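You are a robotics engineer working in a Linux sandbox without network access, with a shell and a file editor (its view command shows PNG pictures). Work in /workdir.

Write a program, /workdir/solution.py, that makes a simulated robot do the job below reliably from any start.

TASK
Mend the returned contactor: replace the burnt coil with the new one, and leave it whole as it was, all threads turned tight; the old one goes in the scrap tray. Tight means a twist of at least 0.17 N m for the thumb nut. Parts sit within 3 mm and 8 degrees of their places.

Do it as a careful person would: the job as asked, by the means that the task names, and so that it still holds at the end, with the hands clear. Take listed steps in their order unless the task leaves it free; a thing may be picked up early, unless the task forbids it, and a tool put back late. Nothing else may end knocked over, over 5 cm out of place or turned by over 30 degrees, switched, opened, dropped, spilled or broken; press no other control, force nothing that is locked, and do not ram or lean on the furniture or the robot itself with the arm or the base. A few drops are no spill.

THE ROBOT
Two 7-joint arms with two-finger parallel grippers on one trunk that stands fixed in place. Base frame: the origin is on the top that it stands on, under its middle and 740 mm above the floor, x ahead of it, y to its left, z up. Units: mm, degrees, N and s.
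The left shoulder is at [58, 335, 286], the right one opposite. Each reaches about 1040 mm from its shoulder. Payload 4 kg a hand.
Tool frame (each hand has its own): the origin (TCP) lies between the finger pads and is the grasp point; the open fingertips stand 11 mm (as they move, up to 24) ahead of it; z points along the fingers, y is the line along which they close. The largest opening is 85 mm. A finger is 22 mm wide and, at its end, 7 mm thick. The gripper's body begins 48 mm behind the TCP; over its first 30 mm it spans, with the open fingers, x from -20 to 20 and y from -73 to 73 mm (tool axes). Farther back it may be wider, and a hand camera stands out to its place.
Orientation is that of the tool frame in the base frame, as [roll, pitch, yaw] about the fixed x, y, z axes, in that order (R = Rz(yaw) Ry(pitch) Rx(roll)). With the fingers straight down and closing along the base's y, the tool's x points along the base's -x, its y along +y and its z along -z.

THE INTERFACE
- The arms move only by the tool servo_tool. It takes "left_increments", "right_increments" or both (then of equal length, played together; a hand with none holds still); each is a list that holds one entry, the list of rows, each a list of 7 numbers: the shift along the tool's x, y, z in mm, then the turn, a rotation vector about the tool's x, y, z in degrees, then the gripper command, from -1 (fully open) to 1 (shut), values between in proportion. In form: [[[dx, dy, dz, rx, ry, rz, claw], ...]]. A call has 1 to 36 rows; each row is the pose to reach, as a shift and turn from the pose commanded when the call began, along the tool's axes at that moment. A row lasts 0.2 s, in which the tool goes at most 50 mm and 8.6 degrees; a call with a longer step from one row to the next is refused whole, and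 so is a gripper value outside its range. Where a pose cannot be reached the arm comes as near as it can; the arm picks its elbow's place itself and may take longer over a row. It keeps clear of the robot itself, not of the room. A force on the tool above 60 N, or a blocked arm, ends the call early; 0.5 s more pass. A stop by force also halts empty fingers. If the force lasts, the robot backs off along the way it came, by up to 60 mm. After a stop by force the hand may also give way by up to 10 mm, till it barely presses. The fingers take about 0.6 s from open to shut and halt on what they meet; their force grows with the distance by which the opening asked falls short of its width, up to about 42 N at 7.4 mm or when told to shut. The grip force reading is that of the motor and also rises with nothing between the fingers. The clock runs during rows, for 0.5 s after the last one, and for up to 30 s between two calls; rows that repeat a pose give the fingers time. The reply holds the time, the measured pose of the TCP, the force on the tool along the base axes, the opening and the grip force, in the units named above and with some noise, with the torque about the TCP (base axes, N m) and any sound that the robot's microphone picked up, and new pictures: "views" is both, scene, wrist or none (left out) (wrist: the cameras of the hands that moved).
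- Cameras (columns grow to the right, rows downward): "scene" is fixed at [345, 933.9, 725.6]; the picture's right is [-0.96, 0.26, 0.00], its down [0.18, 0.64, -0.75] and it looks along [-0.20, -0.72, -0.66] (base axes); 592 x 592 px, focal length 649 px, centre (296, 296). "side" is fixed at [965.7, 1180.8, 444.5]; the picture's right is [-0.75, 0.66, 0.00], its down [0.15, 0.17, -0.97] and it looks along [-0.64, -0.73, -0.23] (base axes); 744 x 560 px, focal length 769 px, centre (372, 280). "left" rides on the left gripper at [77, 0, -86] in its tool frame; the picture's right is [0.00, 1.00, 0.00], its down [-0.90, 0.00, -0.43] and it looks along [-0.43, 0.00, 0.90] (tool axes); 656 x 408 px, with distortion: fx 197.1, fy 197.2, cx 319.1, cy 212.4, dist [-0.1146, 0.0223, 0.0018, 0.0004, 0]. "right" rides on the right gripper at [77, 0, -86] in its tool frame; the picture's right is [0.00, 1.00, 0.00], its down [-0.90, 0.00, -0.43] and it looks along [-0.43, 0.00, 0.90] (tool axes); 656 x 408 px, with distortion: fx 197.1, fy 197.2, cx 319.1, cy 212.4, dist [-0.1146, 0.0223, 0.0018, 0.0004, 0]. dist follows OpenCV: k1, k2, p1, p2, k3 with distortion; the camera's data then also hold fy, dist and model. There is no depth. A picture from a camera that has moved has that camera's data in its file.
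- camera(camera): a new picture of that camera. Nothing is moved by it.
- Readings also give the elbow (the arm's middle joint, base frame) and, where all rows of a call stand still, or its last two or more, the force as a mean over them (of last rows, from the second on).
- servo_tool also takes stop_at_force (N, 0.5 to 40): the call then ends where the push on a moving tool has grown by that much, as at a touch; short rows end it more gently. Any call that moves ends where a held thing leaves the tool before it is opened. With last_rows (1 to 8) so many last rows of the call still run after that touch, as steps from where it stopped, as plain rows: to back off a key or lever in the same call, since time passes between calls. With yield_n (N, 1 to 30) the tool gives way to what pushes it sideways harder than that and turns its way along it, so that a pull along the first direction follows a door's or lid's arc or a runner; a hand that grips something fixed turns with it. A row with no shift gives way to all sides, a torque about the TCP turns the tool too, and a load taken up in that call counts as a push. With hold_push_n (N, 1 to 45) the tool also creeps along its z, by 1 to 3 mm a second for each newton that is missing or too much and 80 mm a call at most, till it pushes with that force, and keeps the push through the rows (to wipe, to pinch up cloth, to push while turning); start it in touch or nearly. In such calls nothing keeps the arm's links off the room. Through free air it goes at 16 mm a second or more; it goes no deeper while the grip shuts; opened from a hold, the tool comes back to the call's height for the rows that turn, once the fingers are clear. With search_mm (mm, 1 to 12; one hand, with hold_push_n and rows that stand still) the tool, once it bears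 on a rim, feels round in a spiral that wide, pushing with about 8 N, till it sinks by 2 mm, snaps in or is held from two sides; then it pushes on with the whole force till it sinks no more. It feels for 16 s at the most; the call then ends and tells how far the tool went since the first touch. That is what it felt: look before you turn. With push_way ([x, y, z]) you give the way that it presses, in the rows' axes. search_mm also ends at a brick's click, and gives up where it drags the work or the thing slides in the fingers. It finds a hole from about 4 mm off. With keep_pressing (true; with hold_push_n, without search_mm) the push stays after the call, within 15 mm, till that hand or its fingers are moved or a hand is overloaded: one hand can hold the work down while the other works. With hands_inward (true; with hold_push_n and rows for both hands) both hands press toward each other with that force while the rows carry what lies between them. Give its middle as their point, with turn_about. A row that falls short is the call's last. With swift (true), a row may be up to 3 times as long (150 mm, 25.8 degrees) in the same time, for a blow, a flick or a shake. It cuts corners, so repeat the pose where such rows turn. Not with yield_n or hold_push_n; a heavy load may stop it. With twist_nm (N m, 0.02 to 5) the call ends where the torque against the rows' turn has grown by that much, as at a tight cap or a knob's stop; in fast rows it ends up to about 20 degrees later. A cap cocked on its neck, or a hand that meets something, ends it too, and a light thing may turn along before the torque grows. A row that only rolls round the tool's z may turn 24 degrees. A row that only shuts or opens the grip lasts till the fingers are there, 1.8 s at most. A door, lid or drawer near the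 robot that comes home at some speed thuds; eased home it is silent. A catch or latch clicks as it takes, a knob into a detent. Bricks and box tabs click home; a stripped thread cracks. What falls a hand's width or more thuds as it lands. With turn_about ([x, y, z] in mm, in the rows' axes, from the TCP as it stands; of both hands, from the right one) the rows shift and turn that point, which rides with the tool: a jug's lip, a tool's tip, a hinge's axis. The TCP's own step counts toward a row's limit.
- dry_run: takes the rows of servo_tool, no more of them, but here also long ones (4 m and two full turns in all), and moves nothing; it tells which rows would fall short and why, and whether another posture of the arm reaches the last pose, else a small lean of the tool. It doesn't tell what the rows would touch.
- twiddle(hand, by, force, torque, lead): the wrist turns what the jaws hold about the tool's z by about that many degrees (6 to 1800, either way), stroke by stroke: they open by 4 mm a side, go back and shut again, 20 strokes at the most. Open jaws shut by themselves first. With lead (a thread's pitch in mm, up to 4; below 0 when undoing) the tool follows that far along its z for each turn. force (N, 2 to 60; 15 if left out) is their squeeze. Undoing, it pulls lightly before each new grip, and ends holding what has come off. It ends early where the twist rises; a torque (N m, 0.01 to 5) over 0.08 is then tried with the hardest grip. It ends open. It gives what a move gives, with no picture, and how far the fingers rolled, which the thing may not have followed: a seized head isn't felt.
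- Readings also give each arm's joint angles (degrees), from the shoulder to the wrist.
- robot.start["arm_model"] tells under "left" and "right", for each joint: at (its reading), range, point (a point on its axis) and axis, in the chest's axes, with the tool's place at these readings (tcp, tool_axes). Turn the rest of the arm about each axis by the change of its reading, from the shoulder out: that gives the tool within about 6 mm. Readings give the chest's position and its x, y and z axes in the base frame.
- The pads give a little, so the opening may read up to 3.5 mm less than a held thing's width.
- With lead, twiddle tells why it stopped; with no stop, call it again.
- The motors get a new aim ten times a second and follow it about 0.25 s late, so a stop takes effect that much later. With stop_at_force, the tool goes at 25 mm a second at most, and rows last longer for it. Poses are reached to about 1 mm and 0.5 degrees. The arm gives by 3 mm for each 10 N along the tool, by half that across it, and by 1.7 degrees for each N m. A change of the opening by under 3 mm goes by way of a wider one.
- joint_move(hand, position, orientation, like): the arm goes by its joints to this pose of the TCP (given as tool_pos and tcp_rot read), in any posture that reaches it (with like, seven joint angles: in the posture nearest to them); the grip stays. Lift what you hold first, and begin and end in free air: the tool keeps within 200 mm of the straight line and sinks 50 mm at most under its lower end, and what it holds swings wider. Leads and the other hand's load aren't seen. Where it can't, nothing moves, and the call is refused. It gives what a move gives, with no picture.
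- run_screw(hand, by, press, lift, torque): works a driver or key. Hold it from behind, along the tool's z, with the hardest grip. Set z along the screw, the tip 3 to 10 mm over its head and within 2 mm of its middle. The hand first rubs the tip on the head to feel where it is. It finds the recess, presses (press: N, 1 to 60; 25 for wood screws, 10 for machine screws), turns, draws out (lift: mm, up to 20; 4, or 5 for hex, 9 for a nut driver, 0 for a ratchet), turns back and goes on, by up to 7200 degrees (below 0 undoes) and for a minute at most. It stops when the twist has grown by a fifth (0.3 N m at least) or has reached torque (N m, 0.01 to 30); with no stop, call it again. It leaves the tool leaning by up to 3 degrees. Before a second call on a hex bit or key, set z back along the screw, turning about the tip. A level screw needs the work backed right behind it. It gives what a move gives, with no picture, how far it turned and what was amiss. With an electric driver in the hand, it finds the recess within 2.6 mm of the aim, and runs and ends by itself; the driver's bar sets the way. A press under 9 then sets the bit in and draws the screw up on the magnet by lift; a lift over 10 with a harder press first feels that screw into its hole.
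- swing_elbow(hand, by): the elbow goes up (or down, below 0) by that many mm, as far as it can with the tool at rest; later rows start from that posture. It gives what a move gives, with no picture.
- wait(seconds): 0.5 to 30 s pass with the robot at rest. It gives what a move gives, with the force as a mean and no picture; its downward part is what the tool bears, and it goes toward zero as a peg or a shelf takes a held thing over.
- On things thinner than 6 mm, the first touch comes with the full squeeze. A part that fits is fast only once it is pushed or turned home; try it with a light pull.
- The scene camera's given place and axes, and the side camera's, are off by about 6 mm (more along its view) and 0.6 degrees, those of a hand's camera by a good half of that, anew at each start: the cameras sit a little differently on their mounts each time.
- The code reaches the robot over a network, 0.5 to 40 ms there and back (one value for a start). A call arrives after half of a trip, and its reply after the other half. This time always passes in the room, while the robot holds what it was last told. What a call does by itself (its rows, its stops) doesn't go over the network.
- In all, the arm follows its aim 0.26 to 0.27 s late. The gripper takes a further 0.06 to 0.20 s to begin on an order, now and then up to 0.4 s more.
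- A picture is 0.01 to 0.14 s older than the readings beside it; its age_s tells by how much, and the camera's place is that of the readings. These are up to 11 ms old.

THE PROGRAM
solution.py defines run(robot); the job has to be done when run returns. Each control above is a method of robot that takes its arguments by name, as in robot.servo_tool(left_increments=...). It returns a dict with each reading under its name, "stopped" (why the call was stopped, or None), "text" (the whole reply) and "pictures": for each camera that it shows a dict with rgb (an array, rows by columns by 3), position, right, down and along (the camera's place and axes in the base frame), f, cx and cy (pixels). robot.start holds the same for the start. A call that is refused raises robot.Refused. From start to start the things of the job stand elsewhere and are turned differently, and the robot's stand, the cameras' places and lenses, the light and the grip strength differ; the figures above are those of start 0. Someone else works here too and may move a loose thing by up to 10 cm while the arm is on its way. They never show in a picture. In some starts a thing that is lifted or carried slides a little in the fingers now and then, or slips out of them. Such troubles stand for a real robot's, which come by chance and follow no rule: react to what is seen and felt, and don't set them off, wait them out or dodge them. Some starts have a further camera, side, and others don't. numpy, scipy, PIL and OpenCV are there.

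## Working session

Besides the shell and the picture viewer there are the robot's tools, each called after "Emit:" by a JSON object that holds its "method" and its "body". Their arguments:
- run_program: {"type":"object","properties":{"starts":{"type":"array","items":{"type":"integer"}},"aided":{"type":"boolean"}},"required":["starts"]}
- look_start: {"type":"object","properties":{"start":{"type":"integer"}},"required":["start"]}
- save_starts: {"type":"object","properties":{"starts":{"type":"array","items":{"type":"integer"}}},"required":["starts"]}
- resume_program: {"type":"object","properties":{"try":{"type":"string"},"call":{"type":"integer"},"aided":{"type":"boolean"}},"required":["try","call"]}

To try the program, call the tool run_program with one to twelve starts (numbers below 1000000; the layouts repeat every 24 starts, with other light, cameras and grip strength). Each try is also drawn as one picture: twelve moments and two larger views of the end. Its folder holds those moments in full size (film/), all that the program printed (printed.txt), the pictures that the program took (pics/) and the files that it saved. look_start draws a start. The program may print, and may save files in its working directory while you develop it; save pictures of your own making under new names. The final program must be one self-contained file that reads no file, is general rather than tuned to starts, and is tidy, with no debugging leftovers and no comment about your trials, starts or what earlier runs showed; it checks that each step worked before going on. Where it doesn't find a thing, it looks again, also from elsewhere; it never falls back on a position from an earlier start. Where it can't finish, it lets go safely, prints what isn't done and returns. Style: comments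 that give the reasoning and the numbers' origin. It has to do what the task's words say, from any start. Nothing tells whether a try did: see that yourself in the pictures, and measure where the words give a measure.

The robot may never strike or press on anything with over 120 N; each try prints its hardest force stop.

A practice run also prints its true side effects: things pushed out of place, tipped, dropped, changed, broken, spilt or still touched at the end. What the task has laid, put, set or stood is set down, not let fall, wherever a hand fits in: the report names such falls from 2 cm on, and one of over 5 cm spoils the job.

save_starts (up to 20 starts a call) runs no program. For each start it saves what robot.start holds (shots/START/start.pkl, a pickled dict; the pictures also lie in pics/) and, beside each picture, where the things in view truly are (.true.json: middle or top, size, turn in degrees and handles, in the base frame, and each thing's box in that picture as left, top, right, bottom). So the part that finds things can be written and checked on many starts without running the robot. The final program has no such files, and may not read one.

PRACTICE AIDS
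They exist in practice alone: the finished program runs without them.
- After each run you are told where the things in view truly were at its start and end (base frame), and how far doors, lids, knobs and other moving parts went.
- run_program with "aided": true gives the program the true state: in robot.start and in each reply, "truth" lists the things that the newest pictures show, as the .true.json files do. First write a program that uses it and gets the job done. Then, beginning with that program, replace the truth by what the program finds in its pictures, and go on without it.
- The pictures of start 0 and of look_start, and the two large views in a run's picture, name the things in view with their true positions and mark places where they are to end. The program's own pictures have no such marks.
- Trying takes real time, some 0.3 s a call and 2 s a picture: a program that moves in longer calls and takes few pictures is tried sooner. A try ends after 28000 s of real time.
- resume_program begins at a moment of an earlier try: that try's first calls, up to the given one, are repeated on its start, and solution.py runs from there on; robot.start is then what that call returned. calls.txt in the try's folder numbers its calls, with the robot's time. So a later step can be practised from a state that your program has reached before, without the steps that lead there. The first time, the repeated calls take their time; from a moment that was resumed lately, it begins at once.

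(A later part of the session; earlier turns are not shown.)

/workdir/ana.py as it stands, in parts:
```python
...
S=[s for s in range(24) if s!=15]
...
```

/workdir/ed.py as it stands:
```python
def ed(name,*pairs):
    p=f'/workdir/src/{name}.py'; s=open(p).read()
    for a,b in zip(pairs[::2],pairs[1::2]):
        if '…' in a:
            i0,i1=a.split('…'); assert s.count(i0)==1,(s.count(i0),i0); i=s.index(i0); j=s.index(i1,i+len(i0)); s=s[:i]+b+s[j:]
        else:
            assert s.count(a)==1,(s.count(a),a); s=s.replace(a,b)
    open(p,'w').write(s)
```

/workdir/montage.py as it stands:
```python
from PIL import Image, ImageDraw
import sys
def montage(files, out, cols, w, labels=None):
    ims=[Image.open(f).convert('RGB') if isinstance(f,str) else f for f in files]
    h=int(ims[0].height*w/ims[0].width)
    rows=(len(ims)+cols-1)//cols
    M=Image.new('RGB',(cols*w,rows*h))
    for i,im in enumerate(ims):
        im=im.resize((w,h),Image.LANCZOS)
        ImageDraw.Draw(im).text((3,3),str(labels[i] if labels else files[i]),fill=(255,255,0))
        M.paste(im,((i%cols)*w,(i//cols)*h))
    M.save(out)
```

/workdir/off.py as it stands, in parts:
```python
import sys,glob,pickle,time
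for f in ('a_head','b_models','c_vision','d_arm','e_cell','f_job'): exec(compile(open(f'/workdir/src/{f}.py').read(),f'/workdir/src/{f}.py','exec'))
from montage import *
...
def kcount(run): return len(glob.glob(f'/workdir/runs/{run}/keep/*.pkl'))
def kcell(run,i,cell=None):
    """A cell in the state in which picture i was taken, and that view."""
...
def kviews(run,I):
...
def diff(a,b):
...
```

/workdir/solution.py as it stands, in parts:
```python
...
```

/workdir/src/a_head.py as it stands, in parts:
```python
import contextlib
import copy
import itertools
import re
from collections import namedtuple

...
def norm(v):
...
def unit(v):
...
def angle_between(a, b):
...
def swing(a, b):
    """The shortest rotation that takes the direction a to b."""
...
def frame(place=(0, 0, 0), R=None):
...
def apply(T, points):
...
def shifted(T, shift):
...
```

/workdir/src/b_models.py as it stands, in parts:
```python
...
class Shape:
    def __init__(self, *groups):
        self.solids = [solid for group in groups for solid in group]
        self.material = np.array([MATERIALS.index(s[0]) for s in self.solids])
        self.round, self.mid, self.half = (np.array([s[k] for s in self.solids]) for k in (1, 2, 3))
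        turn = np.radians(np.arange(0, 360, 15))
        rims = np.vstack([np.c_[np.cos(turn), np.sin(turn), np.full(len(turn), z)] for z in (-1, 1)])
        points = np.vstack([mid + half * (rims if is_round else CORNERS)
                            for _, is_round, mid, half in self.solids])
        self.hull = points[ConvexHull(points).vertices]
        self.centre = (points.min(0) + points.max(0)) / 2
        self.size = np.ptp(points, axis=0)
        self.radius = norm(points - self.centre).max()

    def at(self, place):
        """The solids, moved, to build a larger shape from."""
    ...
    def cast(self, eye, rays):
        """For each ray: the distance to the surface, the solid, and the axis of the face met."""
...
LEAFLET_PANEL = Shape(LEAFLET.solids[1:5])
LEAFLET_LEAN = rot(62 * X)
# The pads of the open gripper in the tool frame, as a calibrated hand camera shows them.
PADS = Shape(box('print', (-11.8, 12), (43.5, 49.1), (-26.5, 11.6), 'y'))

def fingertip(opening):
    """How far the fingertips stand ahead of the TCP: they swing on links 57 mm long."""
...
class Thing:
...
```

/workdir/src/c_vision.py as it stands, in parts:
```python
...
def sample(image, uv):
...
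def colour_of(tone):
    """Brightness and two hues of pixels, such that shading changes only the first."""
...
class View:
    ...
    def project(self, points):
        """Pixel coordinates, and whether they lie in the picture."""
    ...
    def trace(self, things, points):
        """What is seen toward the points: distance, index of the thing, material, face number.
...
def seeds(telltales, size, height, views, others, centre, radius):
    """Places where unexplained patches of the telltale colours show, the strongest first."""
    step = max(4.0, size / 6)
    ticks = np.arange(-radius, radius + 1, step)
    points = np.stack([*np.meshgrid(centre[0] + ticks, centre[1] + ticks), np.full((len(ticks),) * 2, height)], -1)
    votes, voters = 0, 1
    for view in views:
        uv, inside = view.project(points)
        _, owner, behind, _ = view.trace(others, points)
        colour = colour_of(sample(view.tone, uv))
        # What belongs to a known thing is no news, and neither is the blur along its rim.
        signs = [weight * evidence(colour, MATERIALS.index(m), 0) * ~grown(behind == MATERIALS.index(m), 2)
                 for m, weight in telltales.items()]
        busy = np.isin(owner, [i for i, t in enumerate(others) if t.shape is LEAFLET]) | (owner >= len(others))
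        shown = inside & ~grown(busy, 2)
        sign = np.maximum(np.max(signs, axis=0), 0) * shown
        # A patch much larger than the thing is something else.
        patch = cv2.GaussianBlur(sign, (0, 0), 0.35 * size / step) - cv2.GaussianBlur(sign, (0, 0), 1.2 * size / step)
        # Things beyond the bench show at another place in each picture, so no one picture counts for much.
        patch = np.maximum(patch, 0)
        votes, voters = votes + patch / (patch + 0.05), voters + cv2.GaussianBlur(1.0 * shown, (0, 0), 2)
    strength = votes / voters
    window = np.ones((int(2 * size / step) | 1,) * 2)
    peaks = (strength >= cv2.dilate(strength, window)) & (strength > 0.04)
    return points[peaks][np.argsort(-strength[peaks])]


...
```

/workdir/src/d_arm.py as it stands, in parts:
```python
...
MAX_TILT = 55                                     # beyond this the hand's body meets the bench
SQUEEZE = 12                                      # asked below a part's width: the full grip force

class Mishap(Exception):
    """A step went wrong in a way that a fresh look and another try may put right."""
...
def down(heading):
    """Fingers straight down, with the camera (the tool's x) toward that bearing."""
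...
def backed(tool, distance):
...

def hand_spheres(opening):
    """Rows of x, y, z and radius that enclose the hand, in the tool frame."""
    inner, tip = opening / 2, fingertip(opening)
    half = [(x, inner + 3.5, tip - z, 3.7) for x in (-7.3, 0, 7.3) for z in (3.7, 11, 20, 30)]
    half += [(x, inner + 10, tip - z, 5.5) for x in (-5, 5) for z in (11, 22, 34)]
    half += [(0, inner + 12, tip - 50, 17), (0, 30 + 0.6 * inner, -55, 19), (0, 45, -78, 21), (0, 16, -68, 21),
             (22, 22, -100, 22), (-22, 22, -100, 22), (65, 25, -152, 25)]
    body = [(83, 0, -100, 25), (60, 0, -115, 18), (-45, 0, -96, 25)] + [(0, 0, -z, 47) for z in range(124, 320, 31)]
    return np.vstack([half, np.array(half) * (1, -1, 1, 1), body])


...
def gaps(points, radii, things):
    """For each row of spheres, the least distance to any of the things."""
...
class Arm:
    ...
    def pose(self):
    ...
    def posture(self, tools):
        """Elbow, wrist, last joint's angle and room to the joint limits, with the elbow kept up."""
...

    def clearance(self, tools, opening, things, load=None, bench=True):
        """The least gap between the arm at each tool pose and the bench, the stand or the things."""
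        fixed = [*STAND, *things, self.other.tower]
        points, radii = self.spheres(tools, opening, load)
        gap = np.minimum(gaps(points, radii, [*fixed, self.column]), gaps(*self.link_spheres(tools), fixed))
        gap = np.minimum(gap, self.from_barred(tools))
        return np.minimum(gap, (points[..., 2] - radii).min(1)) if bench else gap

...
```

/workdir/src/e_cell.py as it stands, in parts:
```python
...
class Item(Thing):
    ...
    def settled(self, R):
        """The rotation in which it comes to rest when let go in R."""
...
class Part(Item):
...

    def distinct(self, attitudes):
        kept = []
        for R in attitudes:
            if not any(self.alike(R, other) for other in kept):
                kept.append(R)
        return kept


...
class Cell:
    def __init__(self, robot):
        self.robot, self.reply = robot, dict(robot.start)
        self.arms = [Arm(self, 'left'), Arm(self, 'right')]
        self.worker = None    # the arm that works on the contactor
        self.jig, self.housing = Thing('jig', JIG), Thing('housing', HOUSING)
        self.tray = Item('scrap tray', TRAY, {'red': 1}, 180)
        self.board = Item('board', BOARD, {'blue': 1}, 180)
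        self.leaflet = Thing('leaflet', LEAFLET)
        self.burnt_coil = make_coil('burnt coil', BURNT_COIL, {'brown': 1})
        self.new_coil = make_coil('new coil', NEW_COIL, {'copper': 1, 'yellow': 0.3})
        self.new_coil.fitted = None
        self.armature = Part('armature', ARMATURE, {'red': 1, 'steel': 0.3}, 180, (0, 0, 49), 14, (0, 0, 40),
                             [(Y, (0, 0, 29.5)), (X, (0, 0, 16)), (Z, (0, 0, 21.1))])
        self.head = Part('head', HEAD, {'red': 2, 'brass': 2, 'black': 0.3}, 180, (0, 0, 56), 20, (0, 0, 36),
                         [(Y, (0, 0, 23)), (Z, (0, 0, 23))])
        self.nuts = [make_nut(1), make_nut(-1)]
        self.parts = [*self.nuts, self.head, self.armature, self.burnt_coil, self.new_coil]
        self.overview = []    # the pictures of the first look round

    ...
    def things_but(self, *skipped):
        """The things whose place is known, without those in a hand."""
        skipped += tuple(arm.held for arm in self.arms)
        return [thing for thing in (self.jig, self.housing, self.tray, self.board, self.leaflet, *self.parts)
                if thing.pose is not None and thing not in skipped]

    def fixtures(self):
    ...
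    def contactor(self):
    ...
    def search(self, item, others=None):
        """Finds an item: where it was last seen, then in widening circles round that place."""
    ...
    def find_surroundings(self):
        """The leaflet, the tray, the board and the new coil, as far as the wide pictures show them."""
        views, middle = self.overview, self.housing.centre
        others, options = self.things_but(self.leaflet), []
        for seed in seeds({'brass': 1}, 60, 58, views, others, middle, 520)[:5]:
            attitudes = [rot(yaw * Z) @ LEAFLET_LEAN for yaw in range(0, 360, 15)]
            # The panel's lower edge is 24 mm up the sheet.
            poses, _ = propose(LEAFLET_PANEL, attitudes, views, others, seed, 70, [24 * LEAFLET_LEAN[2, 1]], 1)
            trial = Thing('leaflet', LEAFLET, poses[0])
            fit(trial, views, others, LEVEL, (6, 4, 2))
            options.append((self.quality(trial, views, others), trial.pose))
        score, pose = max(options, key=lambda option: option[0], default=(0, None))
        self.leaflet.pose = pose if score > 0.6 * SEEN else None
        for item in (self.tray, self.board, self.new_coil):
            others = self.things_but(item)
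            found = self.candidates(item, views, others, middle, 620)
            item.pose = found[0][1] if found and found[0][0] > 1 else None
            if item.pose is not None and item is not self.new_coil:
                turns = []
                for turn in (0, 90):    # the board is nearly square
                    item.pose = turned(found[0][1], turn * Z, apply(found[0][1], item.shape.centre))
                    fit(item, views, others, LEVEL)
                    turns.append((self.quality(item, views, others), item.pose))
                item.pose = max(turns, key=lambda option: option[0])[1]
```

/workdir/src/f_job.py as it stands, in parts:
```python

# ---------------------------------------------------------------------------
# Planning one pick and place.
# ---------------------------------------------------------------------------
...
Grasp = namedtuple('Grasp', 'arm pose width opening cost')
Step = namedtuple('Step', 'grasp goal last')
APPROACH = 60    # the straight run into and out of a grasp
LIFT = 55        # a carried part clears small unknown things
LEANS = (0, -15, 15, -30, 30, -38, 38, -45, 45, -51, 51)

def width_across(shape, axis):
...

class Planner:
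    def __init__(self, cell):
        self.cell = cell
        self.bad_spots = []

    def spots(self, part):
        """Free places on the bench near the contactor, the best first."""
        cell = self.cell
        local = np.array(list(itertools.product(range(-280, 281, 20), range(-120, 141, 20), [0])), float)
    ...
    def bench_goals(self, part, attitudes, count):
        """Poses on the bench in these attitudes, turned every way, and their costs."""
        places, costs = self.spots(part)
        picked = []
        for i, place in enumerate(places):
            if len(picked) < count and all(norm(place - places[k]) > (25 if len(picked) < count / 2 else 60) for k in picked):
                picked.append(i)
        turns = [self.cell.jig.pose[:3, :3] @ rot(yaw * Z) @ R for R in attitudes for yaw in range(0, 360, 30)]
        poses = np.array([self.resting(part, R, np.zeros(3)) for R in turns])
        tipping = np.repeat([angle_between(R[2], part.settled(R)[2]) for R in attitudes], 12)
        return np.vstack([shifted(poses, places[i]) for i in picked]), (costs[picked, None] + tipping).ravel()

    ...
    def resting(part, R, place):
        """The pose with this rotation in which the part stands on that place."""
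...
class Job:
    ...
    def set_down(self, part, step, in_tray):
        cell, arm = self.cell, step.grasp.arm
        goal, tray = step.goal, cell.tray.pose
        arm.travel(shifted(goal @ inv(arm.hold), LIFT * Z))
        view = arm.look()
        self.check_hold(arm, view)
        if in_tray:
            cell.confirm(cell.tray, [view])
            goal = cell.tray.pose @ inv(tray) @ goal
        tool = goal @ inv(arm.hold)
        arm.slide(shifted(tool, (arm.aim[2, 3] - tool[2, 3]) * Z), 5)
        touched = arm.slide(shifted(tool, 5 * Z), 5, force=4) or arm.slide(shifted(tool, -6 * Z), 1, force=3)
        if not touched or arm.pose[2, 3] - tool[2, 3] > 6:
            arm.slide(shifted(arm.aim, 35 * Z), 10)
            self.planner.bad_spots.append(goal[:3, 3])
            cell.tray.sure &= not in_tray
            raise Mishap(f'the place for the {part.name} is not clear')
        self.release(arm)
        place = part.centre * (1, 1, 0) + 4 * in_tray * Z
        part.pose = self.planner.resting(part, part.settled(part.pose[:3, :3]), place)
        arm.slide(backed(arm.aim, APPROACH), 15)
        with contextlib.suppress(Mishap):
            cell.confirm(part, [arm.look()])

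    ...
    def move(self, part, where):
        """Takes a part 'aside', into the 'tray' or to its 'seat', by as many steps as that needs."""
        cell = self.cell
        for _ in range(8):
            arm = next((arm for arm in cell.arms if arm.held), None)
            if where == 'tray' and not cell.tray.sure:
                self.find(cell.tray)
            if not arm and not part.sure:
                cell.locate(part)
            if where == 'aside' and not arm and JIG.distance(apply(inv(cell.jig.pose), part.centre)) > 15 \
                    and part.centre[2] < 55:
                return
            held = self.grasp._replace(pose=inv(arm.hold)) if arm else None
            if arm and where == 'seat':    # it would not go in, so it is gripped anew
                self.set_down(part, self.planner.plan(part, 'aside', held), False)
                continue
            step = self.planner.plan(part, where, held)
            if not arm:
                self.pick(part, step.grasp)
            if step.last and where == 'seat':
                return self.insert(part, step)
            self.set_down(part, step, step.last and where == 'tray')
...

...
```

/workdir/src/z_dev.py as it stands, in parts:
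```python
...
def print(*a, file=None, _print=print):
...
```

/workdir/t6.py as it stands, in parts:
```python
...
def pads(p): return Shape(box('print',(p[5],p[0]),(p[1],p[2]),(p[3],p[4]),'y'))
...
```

View /workdir/pics/m.png

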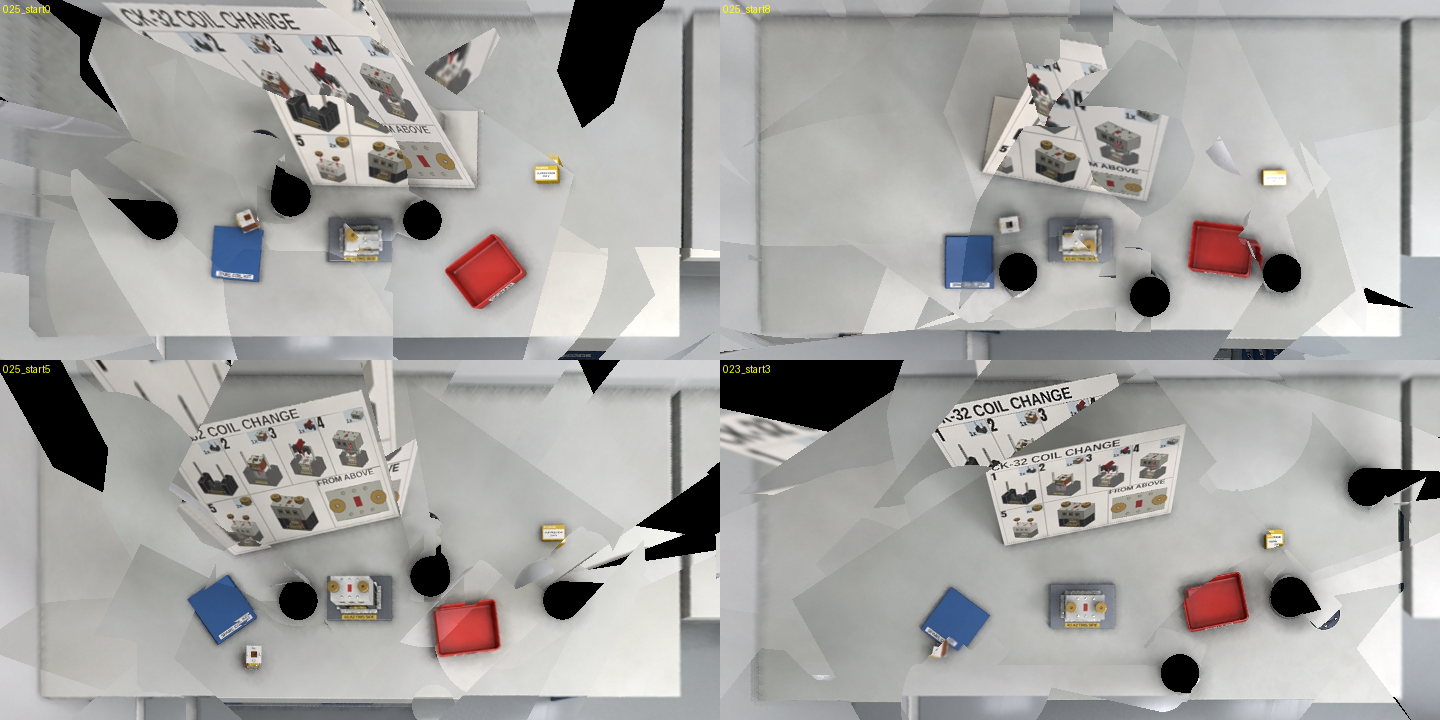

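```bash
cd /workdir; cp -r src src_bak1; python3 - <<'E'
from ed import ed
ed('a_head','import copy\n','import copy\nimport functools\nimport heapq\n')
ed('b_models','''        self.radius = norm(points - self.centre).max()
''','''        self.radius = norm(points - self.centre).max()
        self.balance = np.average(self.mid, axis=0, weights=self.half.prod(1))    # about its centre of mass
''',
'''LEAFLET_LEAN = rot(62 * X)
''','''LEAFLET_LEAN = rot(62 * X)
LEAFLET_STAND = Shape(box('grey', 420, (70, 200), (0, 125)), box('grey', 420, (135, 200), (125, 250)))
''')
ed('e_cell','''    def distinct(self, attitudes):''','''    def standard(self, R):
        """Of the rotations that its symmetry hides, always the same one."""
        turns = [R @ rot(turn * Z) for turn in range(0, 360, self.symmetry)]
        return max(turns, key=lambda R: 10 * R[2, 0] + 3 * R[2, 1] + R[0, 0] + 0.3 * R[1, 0])

    def distinct(self, attitudes):''',
'''        self.leaflet = Thing('leaflet', LEAFLET)
''','''        self.leaflet, self.easel = Thing('leaflet', LEAFLET), Thing('easel', LEAFLET_STAND)
''',
'''        return [thing for thing in (self.jig, self.housing, self.tray, self.board, self.leaflet, *self.parts)
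                if thing.pose is not None and thing not in skipped]''',
'''        things = (self.jig, self.housing, self.tray, self.board, self.leaflet, self.easel, *self.parts)
        return [thing for thing in things if thing.pose is not None and thing not in skipped]''',
'''        others, options = self.things_but(self.leaflet), []''','''        others, options = self.things_but(self.leaflet, self.easel), []''',
'''        self.leaflet.pose = pose if score > 0.6 * SEEN else None
''','''        if score > 0.6 * SEEN:
            self.leaflet.pose, self.easel.pose = pose, pose @ frame(R=LEAFLET_LEAN.T)
''')
ed('c_vision','if t.shape is LEAFLET]','if t.shape in (LEAFLET, LEAFLET_STAND)]')
s=open('src/f_job.py').read()
i=s.index('class Planner:'); j=s.index('# ---------------------------------------------------------------------------\n# The job.')
new='''def resting(part, R, place=(0, 0, 0)):
    """The pose with this rotation in which the part stands on that place."""
    hull = (part.shape.hull - part.shape.centre) @ R.T
    return frame(place - R @ part.shape.centre - hull[:, 2].min() * Z, R)


def fitting_holds(part):
    """The grasps from above in which a part goes into and out of the housing, as in holds()."""
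    # A slight lean, which still clears the studs, keeps the camera off a column beside the work.
    return [[(frame(part.grip, down(heading) @ rot(lean * Y)), width_across(part.shape, Y), 4.0 * lean)]
            for heading in range(0, 360, min(part.symmetry, 180)) for lean in (0, 7)]


@functools.lru_cache
def holds(part, up):
    """Lists of (grasp, width, cost) for a part with that side up. Each list is one way of
    holding the hand, with ever less of the part between the pads."""
    shape, pinches, up = part.shape, part.pinches, unit(up)
    groups = fitting_holds(part) if angle_between(up, Z) < 25 else []
    if shape is NUT:    # any diameter will do that is level
        axes = [unit(np.cross(up, Z))] if abs(up[2]) < 0.97 else [rot(turn * Z) @ X for turn in range(0, 180, 30)]
        pinches = [(axis, pinches[0][1]) for axis in axes] + pinches[1:]
    for (axis, point), side, lean in itertools.product(pinches, (1, -1), LEANS):
        if abs(up @ axis) > 0.7:
            continue
        width, y = width_across(shape, axis), side * axis
        z = rot(lean * y) @ unit(np.cross(y, np.cross(y, up)))
        x = np.cross(y, z)
        # The pads are 37 mm long; near the bench only their lower corner can reach the part.
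        surface = 100 - shape.cast(point - 100 * z, z[None])[0][0] if shape is HEAD else 0
        tips = [point + min(overlap, 30 - surface) * z + aside * x * np.sign(up @ x)
                for overlap, aside in ((11, 0), (6, 0), (3, 4), (2, 7))]
        groups.append([(frame(tip - fingertip(width) * z, np.column_stack([x, y, z])), width, 30 + 0.3 * abs(lean) + 12 * rank)
                       for rank, tip in enumerate(tips)])
    return groups


def releases(part, grasp):
    """The attitudes in which a part in this grasp can be let go on the bench, and their costs.

    Let go short of lying flat, it tips the rest of the way itself, which spares the hand some lean."""
    axis, corners, ups = grasp.pose[:3, 1], part.shape.hull - part.shape.balance, []
    for face in sorted(part.faces, key=lambda face: abs(face[2] @ axis)):
        up = unit(face[2] - (face[2] @ axis) * axis)
        if abs(face[2] @ axis) > 0.3 or any(angle_between(up, other) < 20 for other in ups):
            continue
        ups.append(up)
        # It falls back to this face for as long as tilting it raises its centre of mass.
        tilts = {way: [rot(way * tilt * axis) @ up for tilt in range(0, 44, 4)] for way in (1, -1)}
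        limits = {way: 4 * np.argmin(np.r_[np.diff((corners @ np.transpose(tilted)).min(0)) < 0, False])
                  for way, tilted in tilts.items()}
        way = max(tilts, key=lambda way: -tilts[way][1] @ grasp.pose[:3, 2])
        for tilt in (0, 12, 24):
            if tilt <= max(0, limits[way] - 10):
                yield swing(tilts[way][tilt // 4], Z), 3 * tilt + 3 * max(0, 24 - min(limits.values()))


class Planner:
    def __init__(self, cell):
        self.cell = cell
        self.bad_spots = []

    def spots(self, part):
        """Free places on the bench, and their costs: near the contactor, but with room round them."""
        cell = self.cell
        local = np.array(list(itertools.product(range(-680, 681, 20), range(-160, 381, 20), [0])), float)
        places, reach = apply(cell.jig.pose, local) * (1, 1, 0), norm(part.shape.size[:2]) / 2
        things = cell.things_but(part) + cell.fixtures()
        low, high = (gaps(places[:, None] + height * Z, reach, things) for height in (5, 100))
        free = low > 22
        for spot in self.bad_spots:
            free &= norm(places[:, :2] - spot[:2]) > reach + 30
        # Unknown things and the bench's edge show as something other than bare bench.
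        rings = places[:, None, None] + np.array([[rot(turn * Z) @ X * r for turn in range(0, 360, 20)]
                                                  for r in (reach / 2, reach + 15, 90, 130)])
        bare = np.zeros(rings.shape[:3], bool)
        for view in cell.overview:
            uv, inside = view.project(rings[~bare])
            light, red, yellow = np.moveaxis(colour_of(sample(view.tone, uv)), -1, 0)
            hidden = view.trace([], rings[~bare])[1] >= 0
            bare[~bare] = inside & ~hidden & (np.abs(light) < 0.4) & (np.hypot(red, yellow) < 0.05)
        free &= bare[:, :2].mean((1, 2)) > 0.85
        cost = (0.5 * norm(local) + (1 - bare.mean(2)) @ (400, 400, 150, 100)
                + 2 * np.maximum(0, 55 - low) + 1.5 * np.maximum(0, 110 - high))
        picked = []
        for i in np.flatnonzero(free)[np.argsort(cost[free])]:
            if not picked or norm(places[picked] - places[i]).min() > (35 if len(picked) < 30 else 70):
                picked.append(i)
        return places[picked], cost[picked]

    def stops(self, part, grasp, spots, ahead):
        """Poses on the bench for a part in this grasp, and their costs. ahead() rates the attitude it settles in."""
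        places, costs = spots
        options = [(R, cost + ahead(part.settled(R))) for R, cost in releases(part, grasp)
                   if angle_between(R @ grasp.pose[:3, 2], -Z) < MAX_TILT]
        options = [(resting(part, self.cell.jig.pose[:3, :3] @ rot(yaw * Z) @ R), cost)
                   for R, cost in options if np.isfinite(cost) for yaw in range(0, 360, 30)]
        poses = np.tile(np.reshape([pose for pose, _ in options], (-1, 1, 4, 4)), (1, len(places), 1, 1))
        poses[..., :3, 3] += places
        return poses.reshape(-1, 4, 4), np.add.outer([cost for _, cost in options], costs).ravel()

    def goals(self, part, grasp, where, spots):
        """The poses that would end the journey of a part in this grasp, and their costs."""
        cell = self.cell
        if where == 'aside':    # upright if it can be
            return self.stops(part, grasp, spots, lambda R: 0 if R[2, 2] > 0.99 else MOVE)
        if where == 'seat':
            fits = (grasp.arm is cell.worker and grasp.pose[2, 2] < -0.98 and norm(grasp.pose[:3, 3] - part.grip) < 7
                    and (abs(grasp.pose[1, 1]) > 0.9 or part.shape is NUT))
            turns = range(0, 360 * fits, part.symmetry)
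            poses = [cell.housing.pose @ part.seat @ frame(R=rot(turn * Z)) for turn in turns]
            return np.reshape(poses, (-1, 4, 4)), np.zeros(len(poses))
        # In the tray any side may be up.
        local = np.array(list(itertools.product((0, -16, 16, -32, 32), (0, -18, 18), [4])), float)
        return self.stops(part, grasp, (apply(cell.tray.pose, local), norm(local)), lambda R: 0)

    def obstacles(self, part, in_housing):
        """The fingers are known to fit round a part that is in its place."""
        return self.cell.things_but(part, *(self.cell.contactor() if in_housing else []))

    def grasps(self, part, pose, tried):
        """The ways to take the part where it lies, without those in tried, to which they are added."""
        cell, up = self.cell, tuple(pose[2, :3].round(3))
        fitted = part.fitted is not None and pose is part.pose
        groups = fitting_holds(part) if fitted else holds(part, up)
        group, grips, widths, costs = map(np.array, zip(*[(k, *option) for k, g in enumerate(groups) for option in g]))
        things, tools, found = self.obstacles(part, fitted), pose @ grips, {}
        for arm in [cell.worker] if fitted else cell.arms:
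            room = np.min([arm.posture(t)[3] for t in (tools, backed(tools, APPROACH), shifted(tools, 50 * Z))], axis=0)
            new, crowding = np.array([(arm, up, k) not in tried for k in group]), arm.crowding(tools)
            for width in set(widths[new & (room > 0)]):
                some = np.flatnonzero(new & (room > 0) & (widths == width))
                some = some[arm.lowest(tools[some], width) > 0.8]
                some = some[arm.clearance(tools[some], width, things) > 0.8] if len(some) else some
                for play in (22, 14, 8, 5):
                    if not len(some):
                        break
                    opening = min(85, width + play)
                    gap = arm.run_out(tools[some], opening, things)
                    free = (gap.min(0) > 1.5) & (gap[-1] > 6)
                    for i, least in zip(some[free], gap.min(0)[free]):
                        cost = (costs[i] + 2 * (22 - play) + 3 * max(0, 12 - least) + 3 * max(0, 12 - room[i])
                                + 2 * crowding[i] + 40 * (arm is not cell.worker))
                        found.setdefault((arm, up, group[i]), []).append(Grasp(arm, grips[i], width, opening, cost))
                    some = some[~free]
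        tried.update(found)
        return [min(options, key=lambda grasp: grasp.cost) for options in found.values()]

    def steps(self, part, pose, grasp, goals, costs, in_housing=False):
        """Those of the goals that the arm can take the part to from its pose, with their costs, the cheapest first."""
        if not len(goals):
            return
        arm, things, tools = grasp.arm, self.obstacles(part, in_housing), goals @ grasp.pose
        # Leaning fingers may meet the surface just before the part does; it then drops the rest.
        floor = (goals[:, 2, :3] @ part.shape.hull.T).min(1) + goals[:, 2, 3]
        drop = np.maximum(0, floor - arm.lowest(tools, grasp.width))
        tools[:, 2, 3] += drop
        ways = [shifted(tools, 100 * Z)] if in_housing else [shifted(tools, LIFT * Z), backed(tools, APPROACH)]
        _, _, roll, room = arm.posture(tools)
        room = np.min([room, *(arm.posture(way)[3] for way in ways)], axis=0)
        total = (costs + grasp.cost + 3 * np.maximum(0, 12 - room) + 8 * drop + 3 * arm.crowding(tools)
                 + np.abs(roll - arm.posture((pose @ grasp.pose)[None])[2]) / 8 + angle_between(tools[:, :3, 2], -Z) / 2)
        if in_housing and part.shape is NUT:    # from the side, the stud shows under the nut
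            total += 30 * np.abs(tools[:, :3, 0] @ self.cell.housing.pose[:3, 0])
        order = np.argsort(total)
        order = order[(room[order] > 0) & (drop[order] < 3.5)]
        for start in range(0, len(order), 24):
            some = order[start:start + 24]
            gap = arm.run_out(tools[some], grasp.opening, things)
            for i in some[(gap[0] > 2.5) & (gap[1:].min(0) > 7)]:
                yield total[i], tools[i] @ inv(grasp.pose)

    def plan(self, part, where, held=None):
        """The first of the fewest moves that bring the part there, or None (a best-first search)."""
        spots, queue, tried, visited, counter = self.spots(part), [], set(), set(), itertools.count()

        def ahead(R):
            """The moves that are left at least, overrated so that the search heads for the goal."""
            return 3 * MOVE * (1 + (where == 'seat') * np.ceil((angle_between(R[2], Z) - 1) / 110))

        def offer(steps, grasp, last, spent, first):
            for cost, goal in itertools.islice(steps, 1):
                heapq.heappush(queue, (spent + cost, next(counter), Step(grasp, goal, last), steps, spent, first))

        def expand(pose, grasps, spent, first):
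            for grasp in grasps:
                goals = self.goals(part, grasp, where, spots)
                offer(self.steps(part, pose, grasp, *goals, where == 'seat'), grasp, True, spent, first)
            if not any(entry[2].last for entry in queue):
                for grasp in grasps:
                    offer(self.steps(part, pose, grasp, *self.stops(part, grasp, spots, ahead)), grasp, False, spent, first)

        expand(part.pose, [held] if held else self.grasps(part, part.pose, set()), 0, None)
        while queue and len(visited) < 2500 and next(counter) < 60000:
            _, _, step, steps, spent, first = heapq.heappop(queue)
            if step.last:
                return first or step
            offer(steps, step.grasp, False, spent, first)
            place = apply(step.goal, part.shape.centre) * (1, 1, 0)
            rest = resting(part, part.standard(part.settled(step.goal[:3, :3])), place)
            key = (*np.rint(place / 10), *np.rint(4 * rest[:3, :3].ravel()))
            if key not in visited:
                visited.add(key)
                expand(rest, self.grasps(part, rest, tried), spent + MOVE, first or step)
        return None


'''
open('src/f_job.py','w').write(s[:i]+new+s[j:])
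ed('f_job','LEANS = (','MOVE = 200       # the cost of one more move; other costs are scaled to about a millimetre of risk each\nLEANS = (',
'self.planner.resting(','resting(',
'''            step = self.planner.plan(part, where, held)
''','''            step = self.planner.plan(part, where, held)
            if not step:
                raise Mishap(f'the {part.name} lies where the fingers cannot take it')
''')
ed('d_arm','''    def clearance(self, tools, opening, things, load=None, bench=True):''',
'''    def lowest(self, tools, opening):
        """How high the hand is over the bench."""
        local = hand_spheres(opening)
        return (tools[:, 2, :3] @ local[:, :3].T - local[:, 3]).min(1) + tools[:, 2, 3]

    def run_out(self, tools, opening, things):
        """The clearance at the start, part way along and at the end of the straight run out of each grasp."""
        way = np.vstack([backed(tools, distance) for distance in (0, APPROACH / 3, APPROACH)])
        return self.clearance(way, opening, things, bench=False).reshape(3, -1)

    def clearance(self, tools, opening, things, load=None, bench=True):''',
'''SQUEEZE = 12 ''','''APPROACH = 60                                     # the straight run into and out of a grasp
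SQUEEZE = 12 ''',
'''def hand_spheres(opening):''','''@functools.lru_cache
def hand_spheres(opening):''')
ed('f_job','APPROACH = 60    # the straight run into and out of a grasp\n','')
E
grep -n "hand_spheres(" src/*.py | head; cat > t17.py <<'E'
from off import *
def load(run):
    c,V=kviews(run,list(range(0,20))); c.overview=[v for v in V if v.tag.startswith('survey') or v.idx<4]
    c,v=kcell(run,kcount(run)-1,c); c.worker=c.arms[1]; c.easel.pose=c.leaflet.pose@frame(R=LEAFLET_LEAN.T); return c
if __name__=='__main__':
  for run,idx in (('023_start18',3),('025_start0',1)):
    c=load(run); P=Planner(c); part=c.parts[idx]
    if run=='025_start0':
        part.pose=frame((9,134,17.1),rot(180*X)); part.fitted=None
    t0=time.time(); S=P.spots(part); print(len(S[0]),time.time()-t0,[(*apply(inv(c.jig.pose),p)[:2].round().astype(int).tolist(),round(k)) for p,k in zip(*S)][:16])
    for _ in range(5):
        t0=time.time(); s=P.plan(part,'seat')
        if not s: print('none',time.time()-t0); break
        print(round(time.time()-t0,1),s.grasp.arm.name,'lean',angle_between((part.pose@s.grasp.pose)[:3,2],-Z).round(),angle_between((s.goal@s.grasp.pose)[:3,2],-Z).round(),s.goal[:3,3],s.goal[2,:3],s.last)
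        if s.last: break
        part.pose=resting(part,part.settled(s.goal[:3,:3]),apply(s.goal,part.shape.centre)*(1,1,0))
E
python3 t17.py
```

```text
src/d_arm.py:52:def hand_spheres(opening):
src/d_arm.py:180:        local = hand_spheres(opening) if load is None else np.vstack([hand_spheres(opening), load])
src/d_arm.py:190:        local = hand_spheres(opening)
88 0.3079032897949219 [(-260, 240, 178), (-300, 220, 186), (-260, 280, 191), (-340, 180, 192), (-300, 260, 198), (-20, 120, 199), (-360, 140, 199), (-220, 220, 199), (-340, 220, 202), (-260, 320, 206), (20, 120, 207), (60, 120, 209), (-220, 260, 210), (-380, 180, 210), (-400, 140, 212), (-300, 300, 212)]
1.4 right lean 45.0 45.0 [-251.   -85.    25.7] [-1. -0.  0.] False
1.0 left lean 45.0 45.0 [-229.9  -85.     0. ] [ 0. -0.  1.] False
0.4 right lean 0.0 0.0 [  9.8 174.8  49. ] [0. 0. 1.] True
107 0.23568964004516602 [(0, -160, 80), (-40, -160, 82), (40, -160, 82), (80, -160, 89), (-100, -160, 94), (120, -140, 95), (-140, -140, 99), (-160, -100, 111), (-100, -120, 117), (-180, -140, 120), (160, -160, 124), (0, -120, 128), (80, -120, 131), (-40, -120, 131), (40, -120, 132), (140, -100, 143)]
4.1 right lean 0.0 0.0 [269.3 176.   17.1] [ 0. -0. -1.] False
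3.6 right lean 51.0 39.0 [262.2 131.7  12.3] [1. 0. 0.] False
1.5 right lean 30.0 48.0 [271.  175.3   1.4] [0.2 0.  1. ] False
0.4 right lean 0.0 0.0 [109.1 141.5 102. ] [ 0. -0.  1.] True
```

```bash
cd /workdir; python3 - <<'E'
import re,glob,collections,numpy as np
D=collections.defaultdict(list)
for f in sorted(glob.glob('runs/0[12]*/log.txt')):
    if f<'runs/019': continue
    L=open(f).read().splitlines()
    for i,l in enumerate(L):
        m=re.search(r'< (examine|confirm) -> (\S+) ([a-z ]+): .*err \[([^]]*)\]',l)
        if m:
            e=np.linalg.norm([float(x) for x in m[4].split()])
            if m[1]=='examine': q=float(re.search(r', (-?[\d.]+)\]',L[i-1])[1]) if 'recognise' in L[i-1] else np.nan
            else: q=float(re.search(r'q=(\S+)',L[i-1])[1])
            D[m[1],m[3],'ok' if e<4 and m[2]!='False' else 'False' if m[2]=='False' else 'WRONG'].append(q)
for k in sorted(D): v=np.array(D[k]); print(k,len(v),np.round(np.sort(v) if len(v)<12 else np.percentile(v,[0,5,25,50,100]),2))
E
grep -h "leaflet:" runs/02*/log.txt | awk '{print $3,$4,$5,$6,$7,$8,$9,$10,$11}' | grep -c unknown; grep -h "leaflet:" runs/02*/log.txt | wc -l
```

```text
('confirm', 'armature', 'ok') 70 [0.73 0.83 0.9  0.94 1.08]
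('confirm', 'burnt coil', 'ok') 47 [0.77 0.84 0.98 1.04 1.24]
('confirm', 'head', 'ok') 179 [0.55 0.56 0.59 0.64 1.05]
('confirm', 'new coil', 'ok') 43 [0.7  0.72 0.76 0.81 1.15]
('confirm', 'scrap tray', 'ok') 12 [0.73 0.75 0.8  0.9  0.94]
('confirm', 'thumb nut', 'ok') 285 [0.8  1.   1.07 1.1  1.21]
('examine', 'armature', 'ok') 4 [0.79 0.83 0.89 0.9 ]
('examine', 'burnt coil', 'ok') 1 [1.09]
('examine', 'head', 'ok') 5 [0.66 0.67 0.71 0.72 0.8 ]
('examine', 'new coil', 'ok') 18 [0.74 0.75 0.83 0.86 0.94]
('examine', 'scrap tray', 'ok') 12 [0.85 0.86 0.97 1.   1.08]
('examine', 'thumb nut', 'False') 1 [-0.32]
('examine', 'thumb nut', 'WRONG') 1 [0.73]
('examine', 'thumb nut', 'ok') 6 [1.14 1.14 1.15 1.16 1.18 1.18]
0
26
```

```bash
cd /workdir; ls; wc -l src/*.py; cat build.py; cat ed.py
```

```text
__pycache__
ana.py
build.py
devlib.py
dry.pkl
ed.py
explore_full.py
gmap.py
lg.sh
mm.py
mock.py
montage.py
off.py
pics
runs
shots
solution.py
src
src_bak1
start0
sv.py
t1.py
t10.py
t11.py
t12.py
t13.py
t14.py
t15.py
t16.py
t17.py
t2.py
t3.py
t4.py
t5.py
t6.py
t7.py
t8.py
t9.py
t_overlay.py
vt.py
    88 src/a_head.py
   189 src/b_models.py
   296 src/c_vision.py
   394 src/d_arm.py
   410 src/e_cell.py
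   622 src/f_job.py
    21 src/x_dry.py
    30 src/x_play.py
   213 src/z_dev.py
  2263 total
import sys
parts=['a_head','b_models','c_vision','d_arm','e_cell','f_job']
src=''.join(open(f'/workdir/src/{p}.py').read() for p in parts)
if len(sys.argv)>1 and sys.argv[1]=='dev':
    src+='\n\nDEV='+repr(dict(a.split('=',1) for a in sys.argv[2:]))+'\n'+open('/workdir/src/z_dev.py').read()
compile(src,'solution.py','exec')
open('/workdir/solution.py','w').write(src)
print(len(src.splitlines()),'lines')
def ed(name,*pairs):
    p=f'/workdir/src/{name}.py'; s=open(p).read()
    for a,b in zip(pairs[::2],pairs[1::2]):
        if '…' in a:
            i0,i1=a.split('…'); assert s.count(i0)==1,(s.count(i0),i0); i=s.index(i0); j=s.index(i1,i+len(i0)); s=s[:i]+b+s[j:]
        else:
            assert s.count(a)==1,(s.count(a),a); s=s.replace(a,b)
    open(p,'w').write(s)
```

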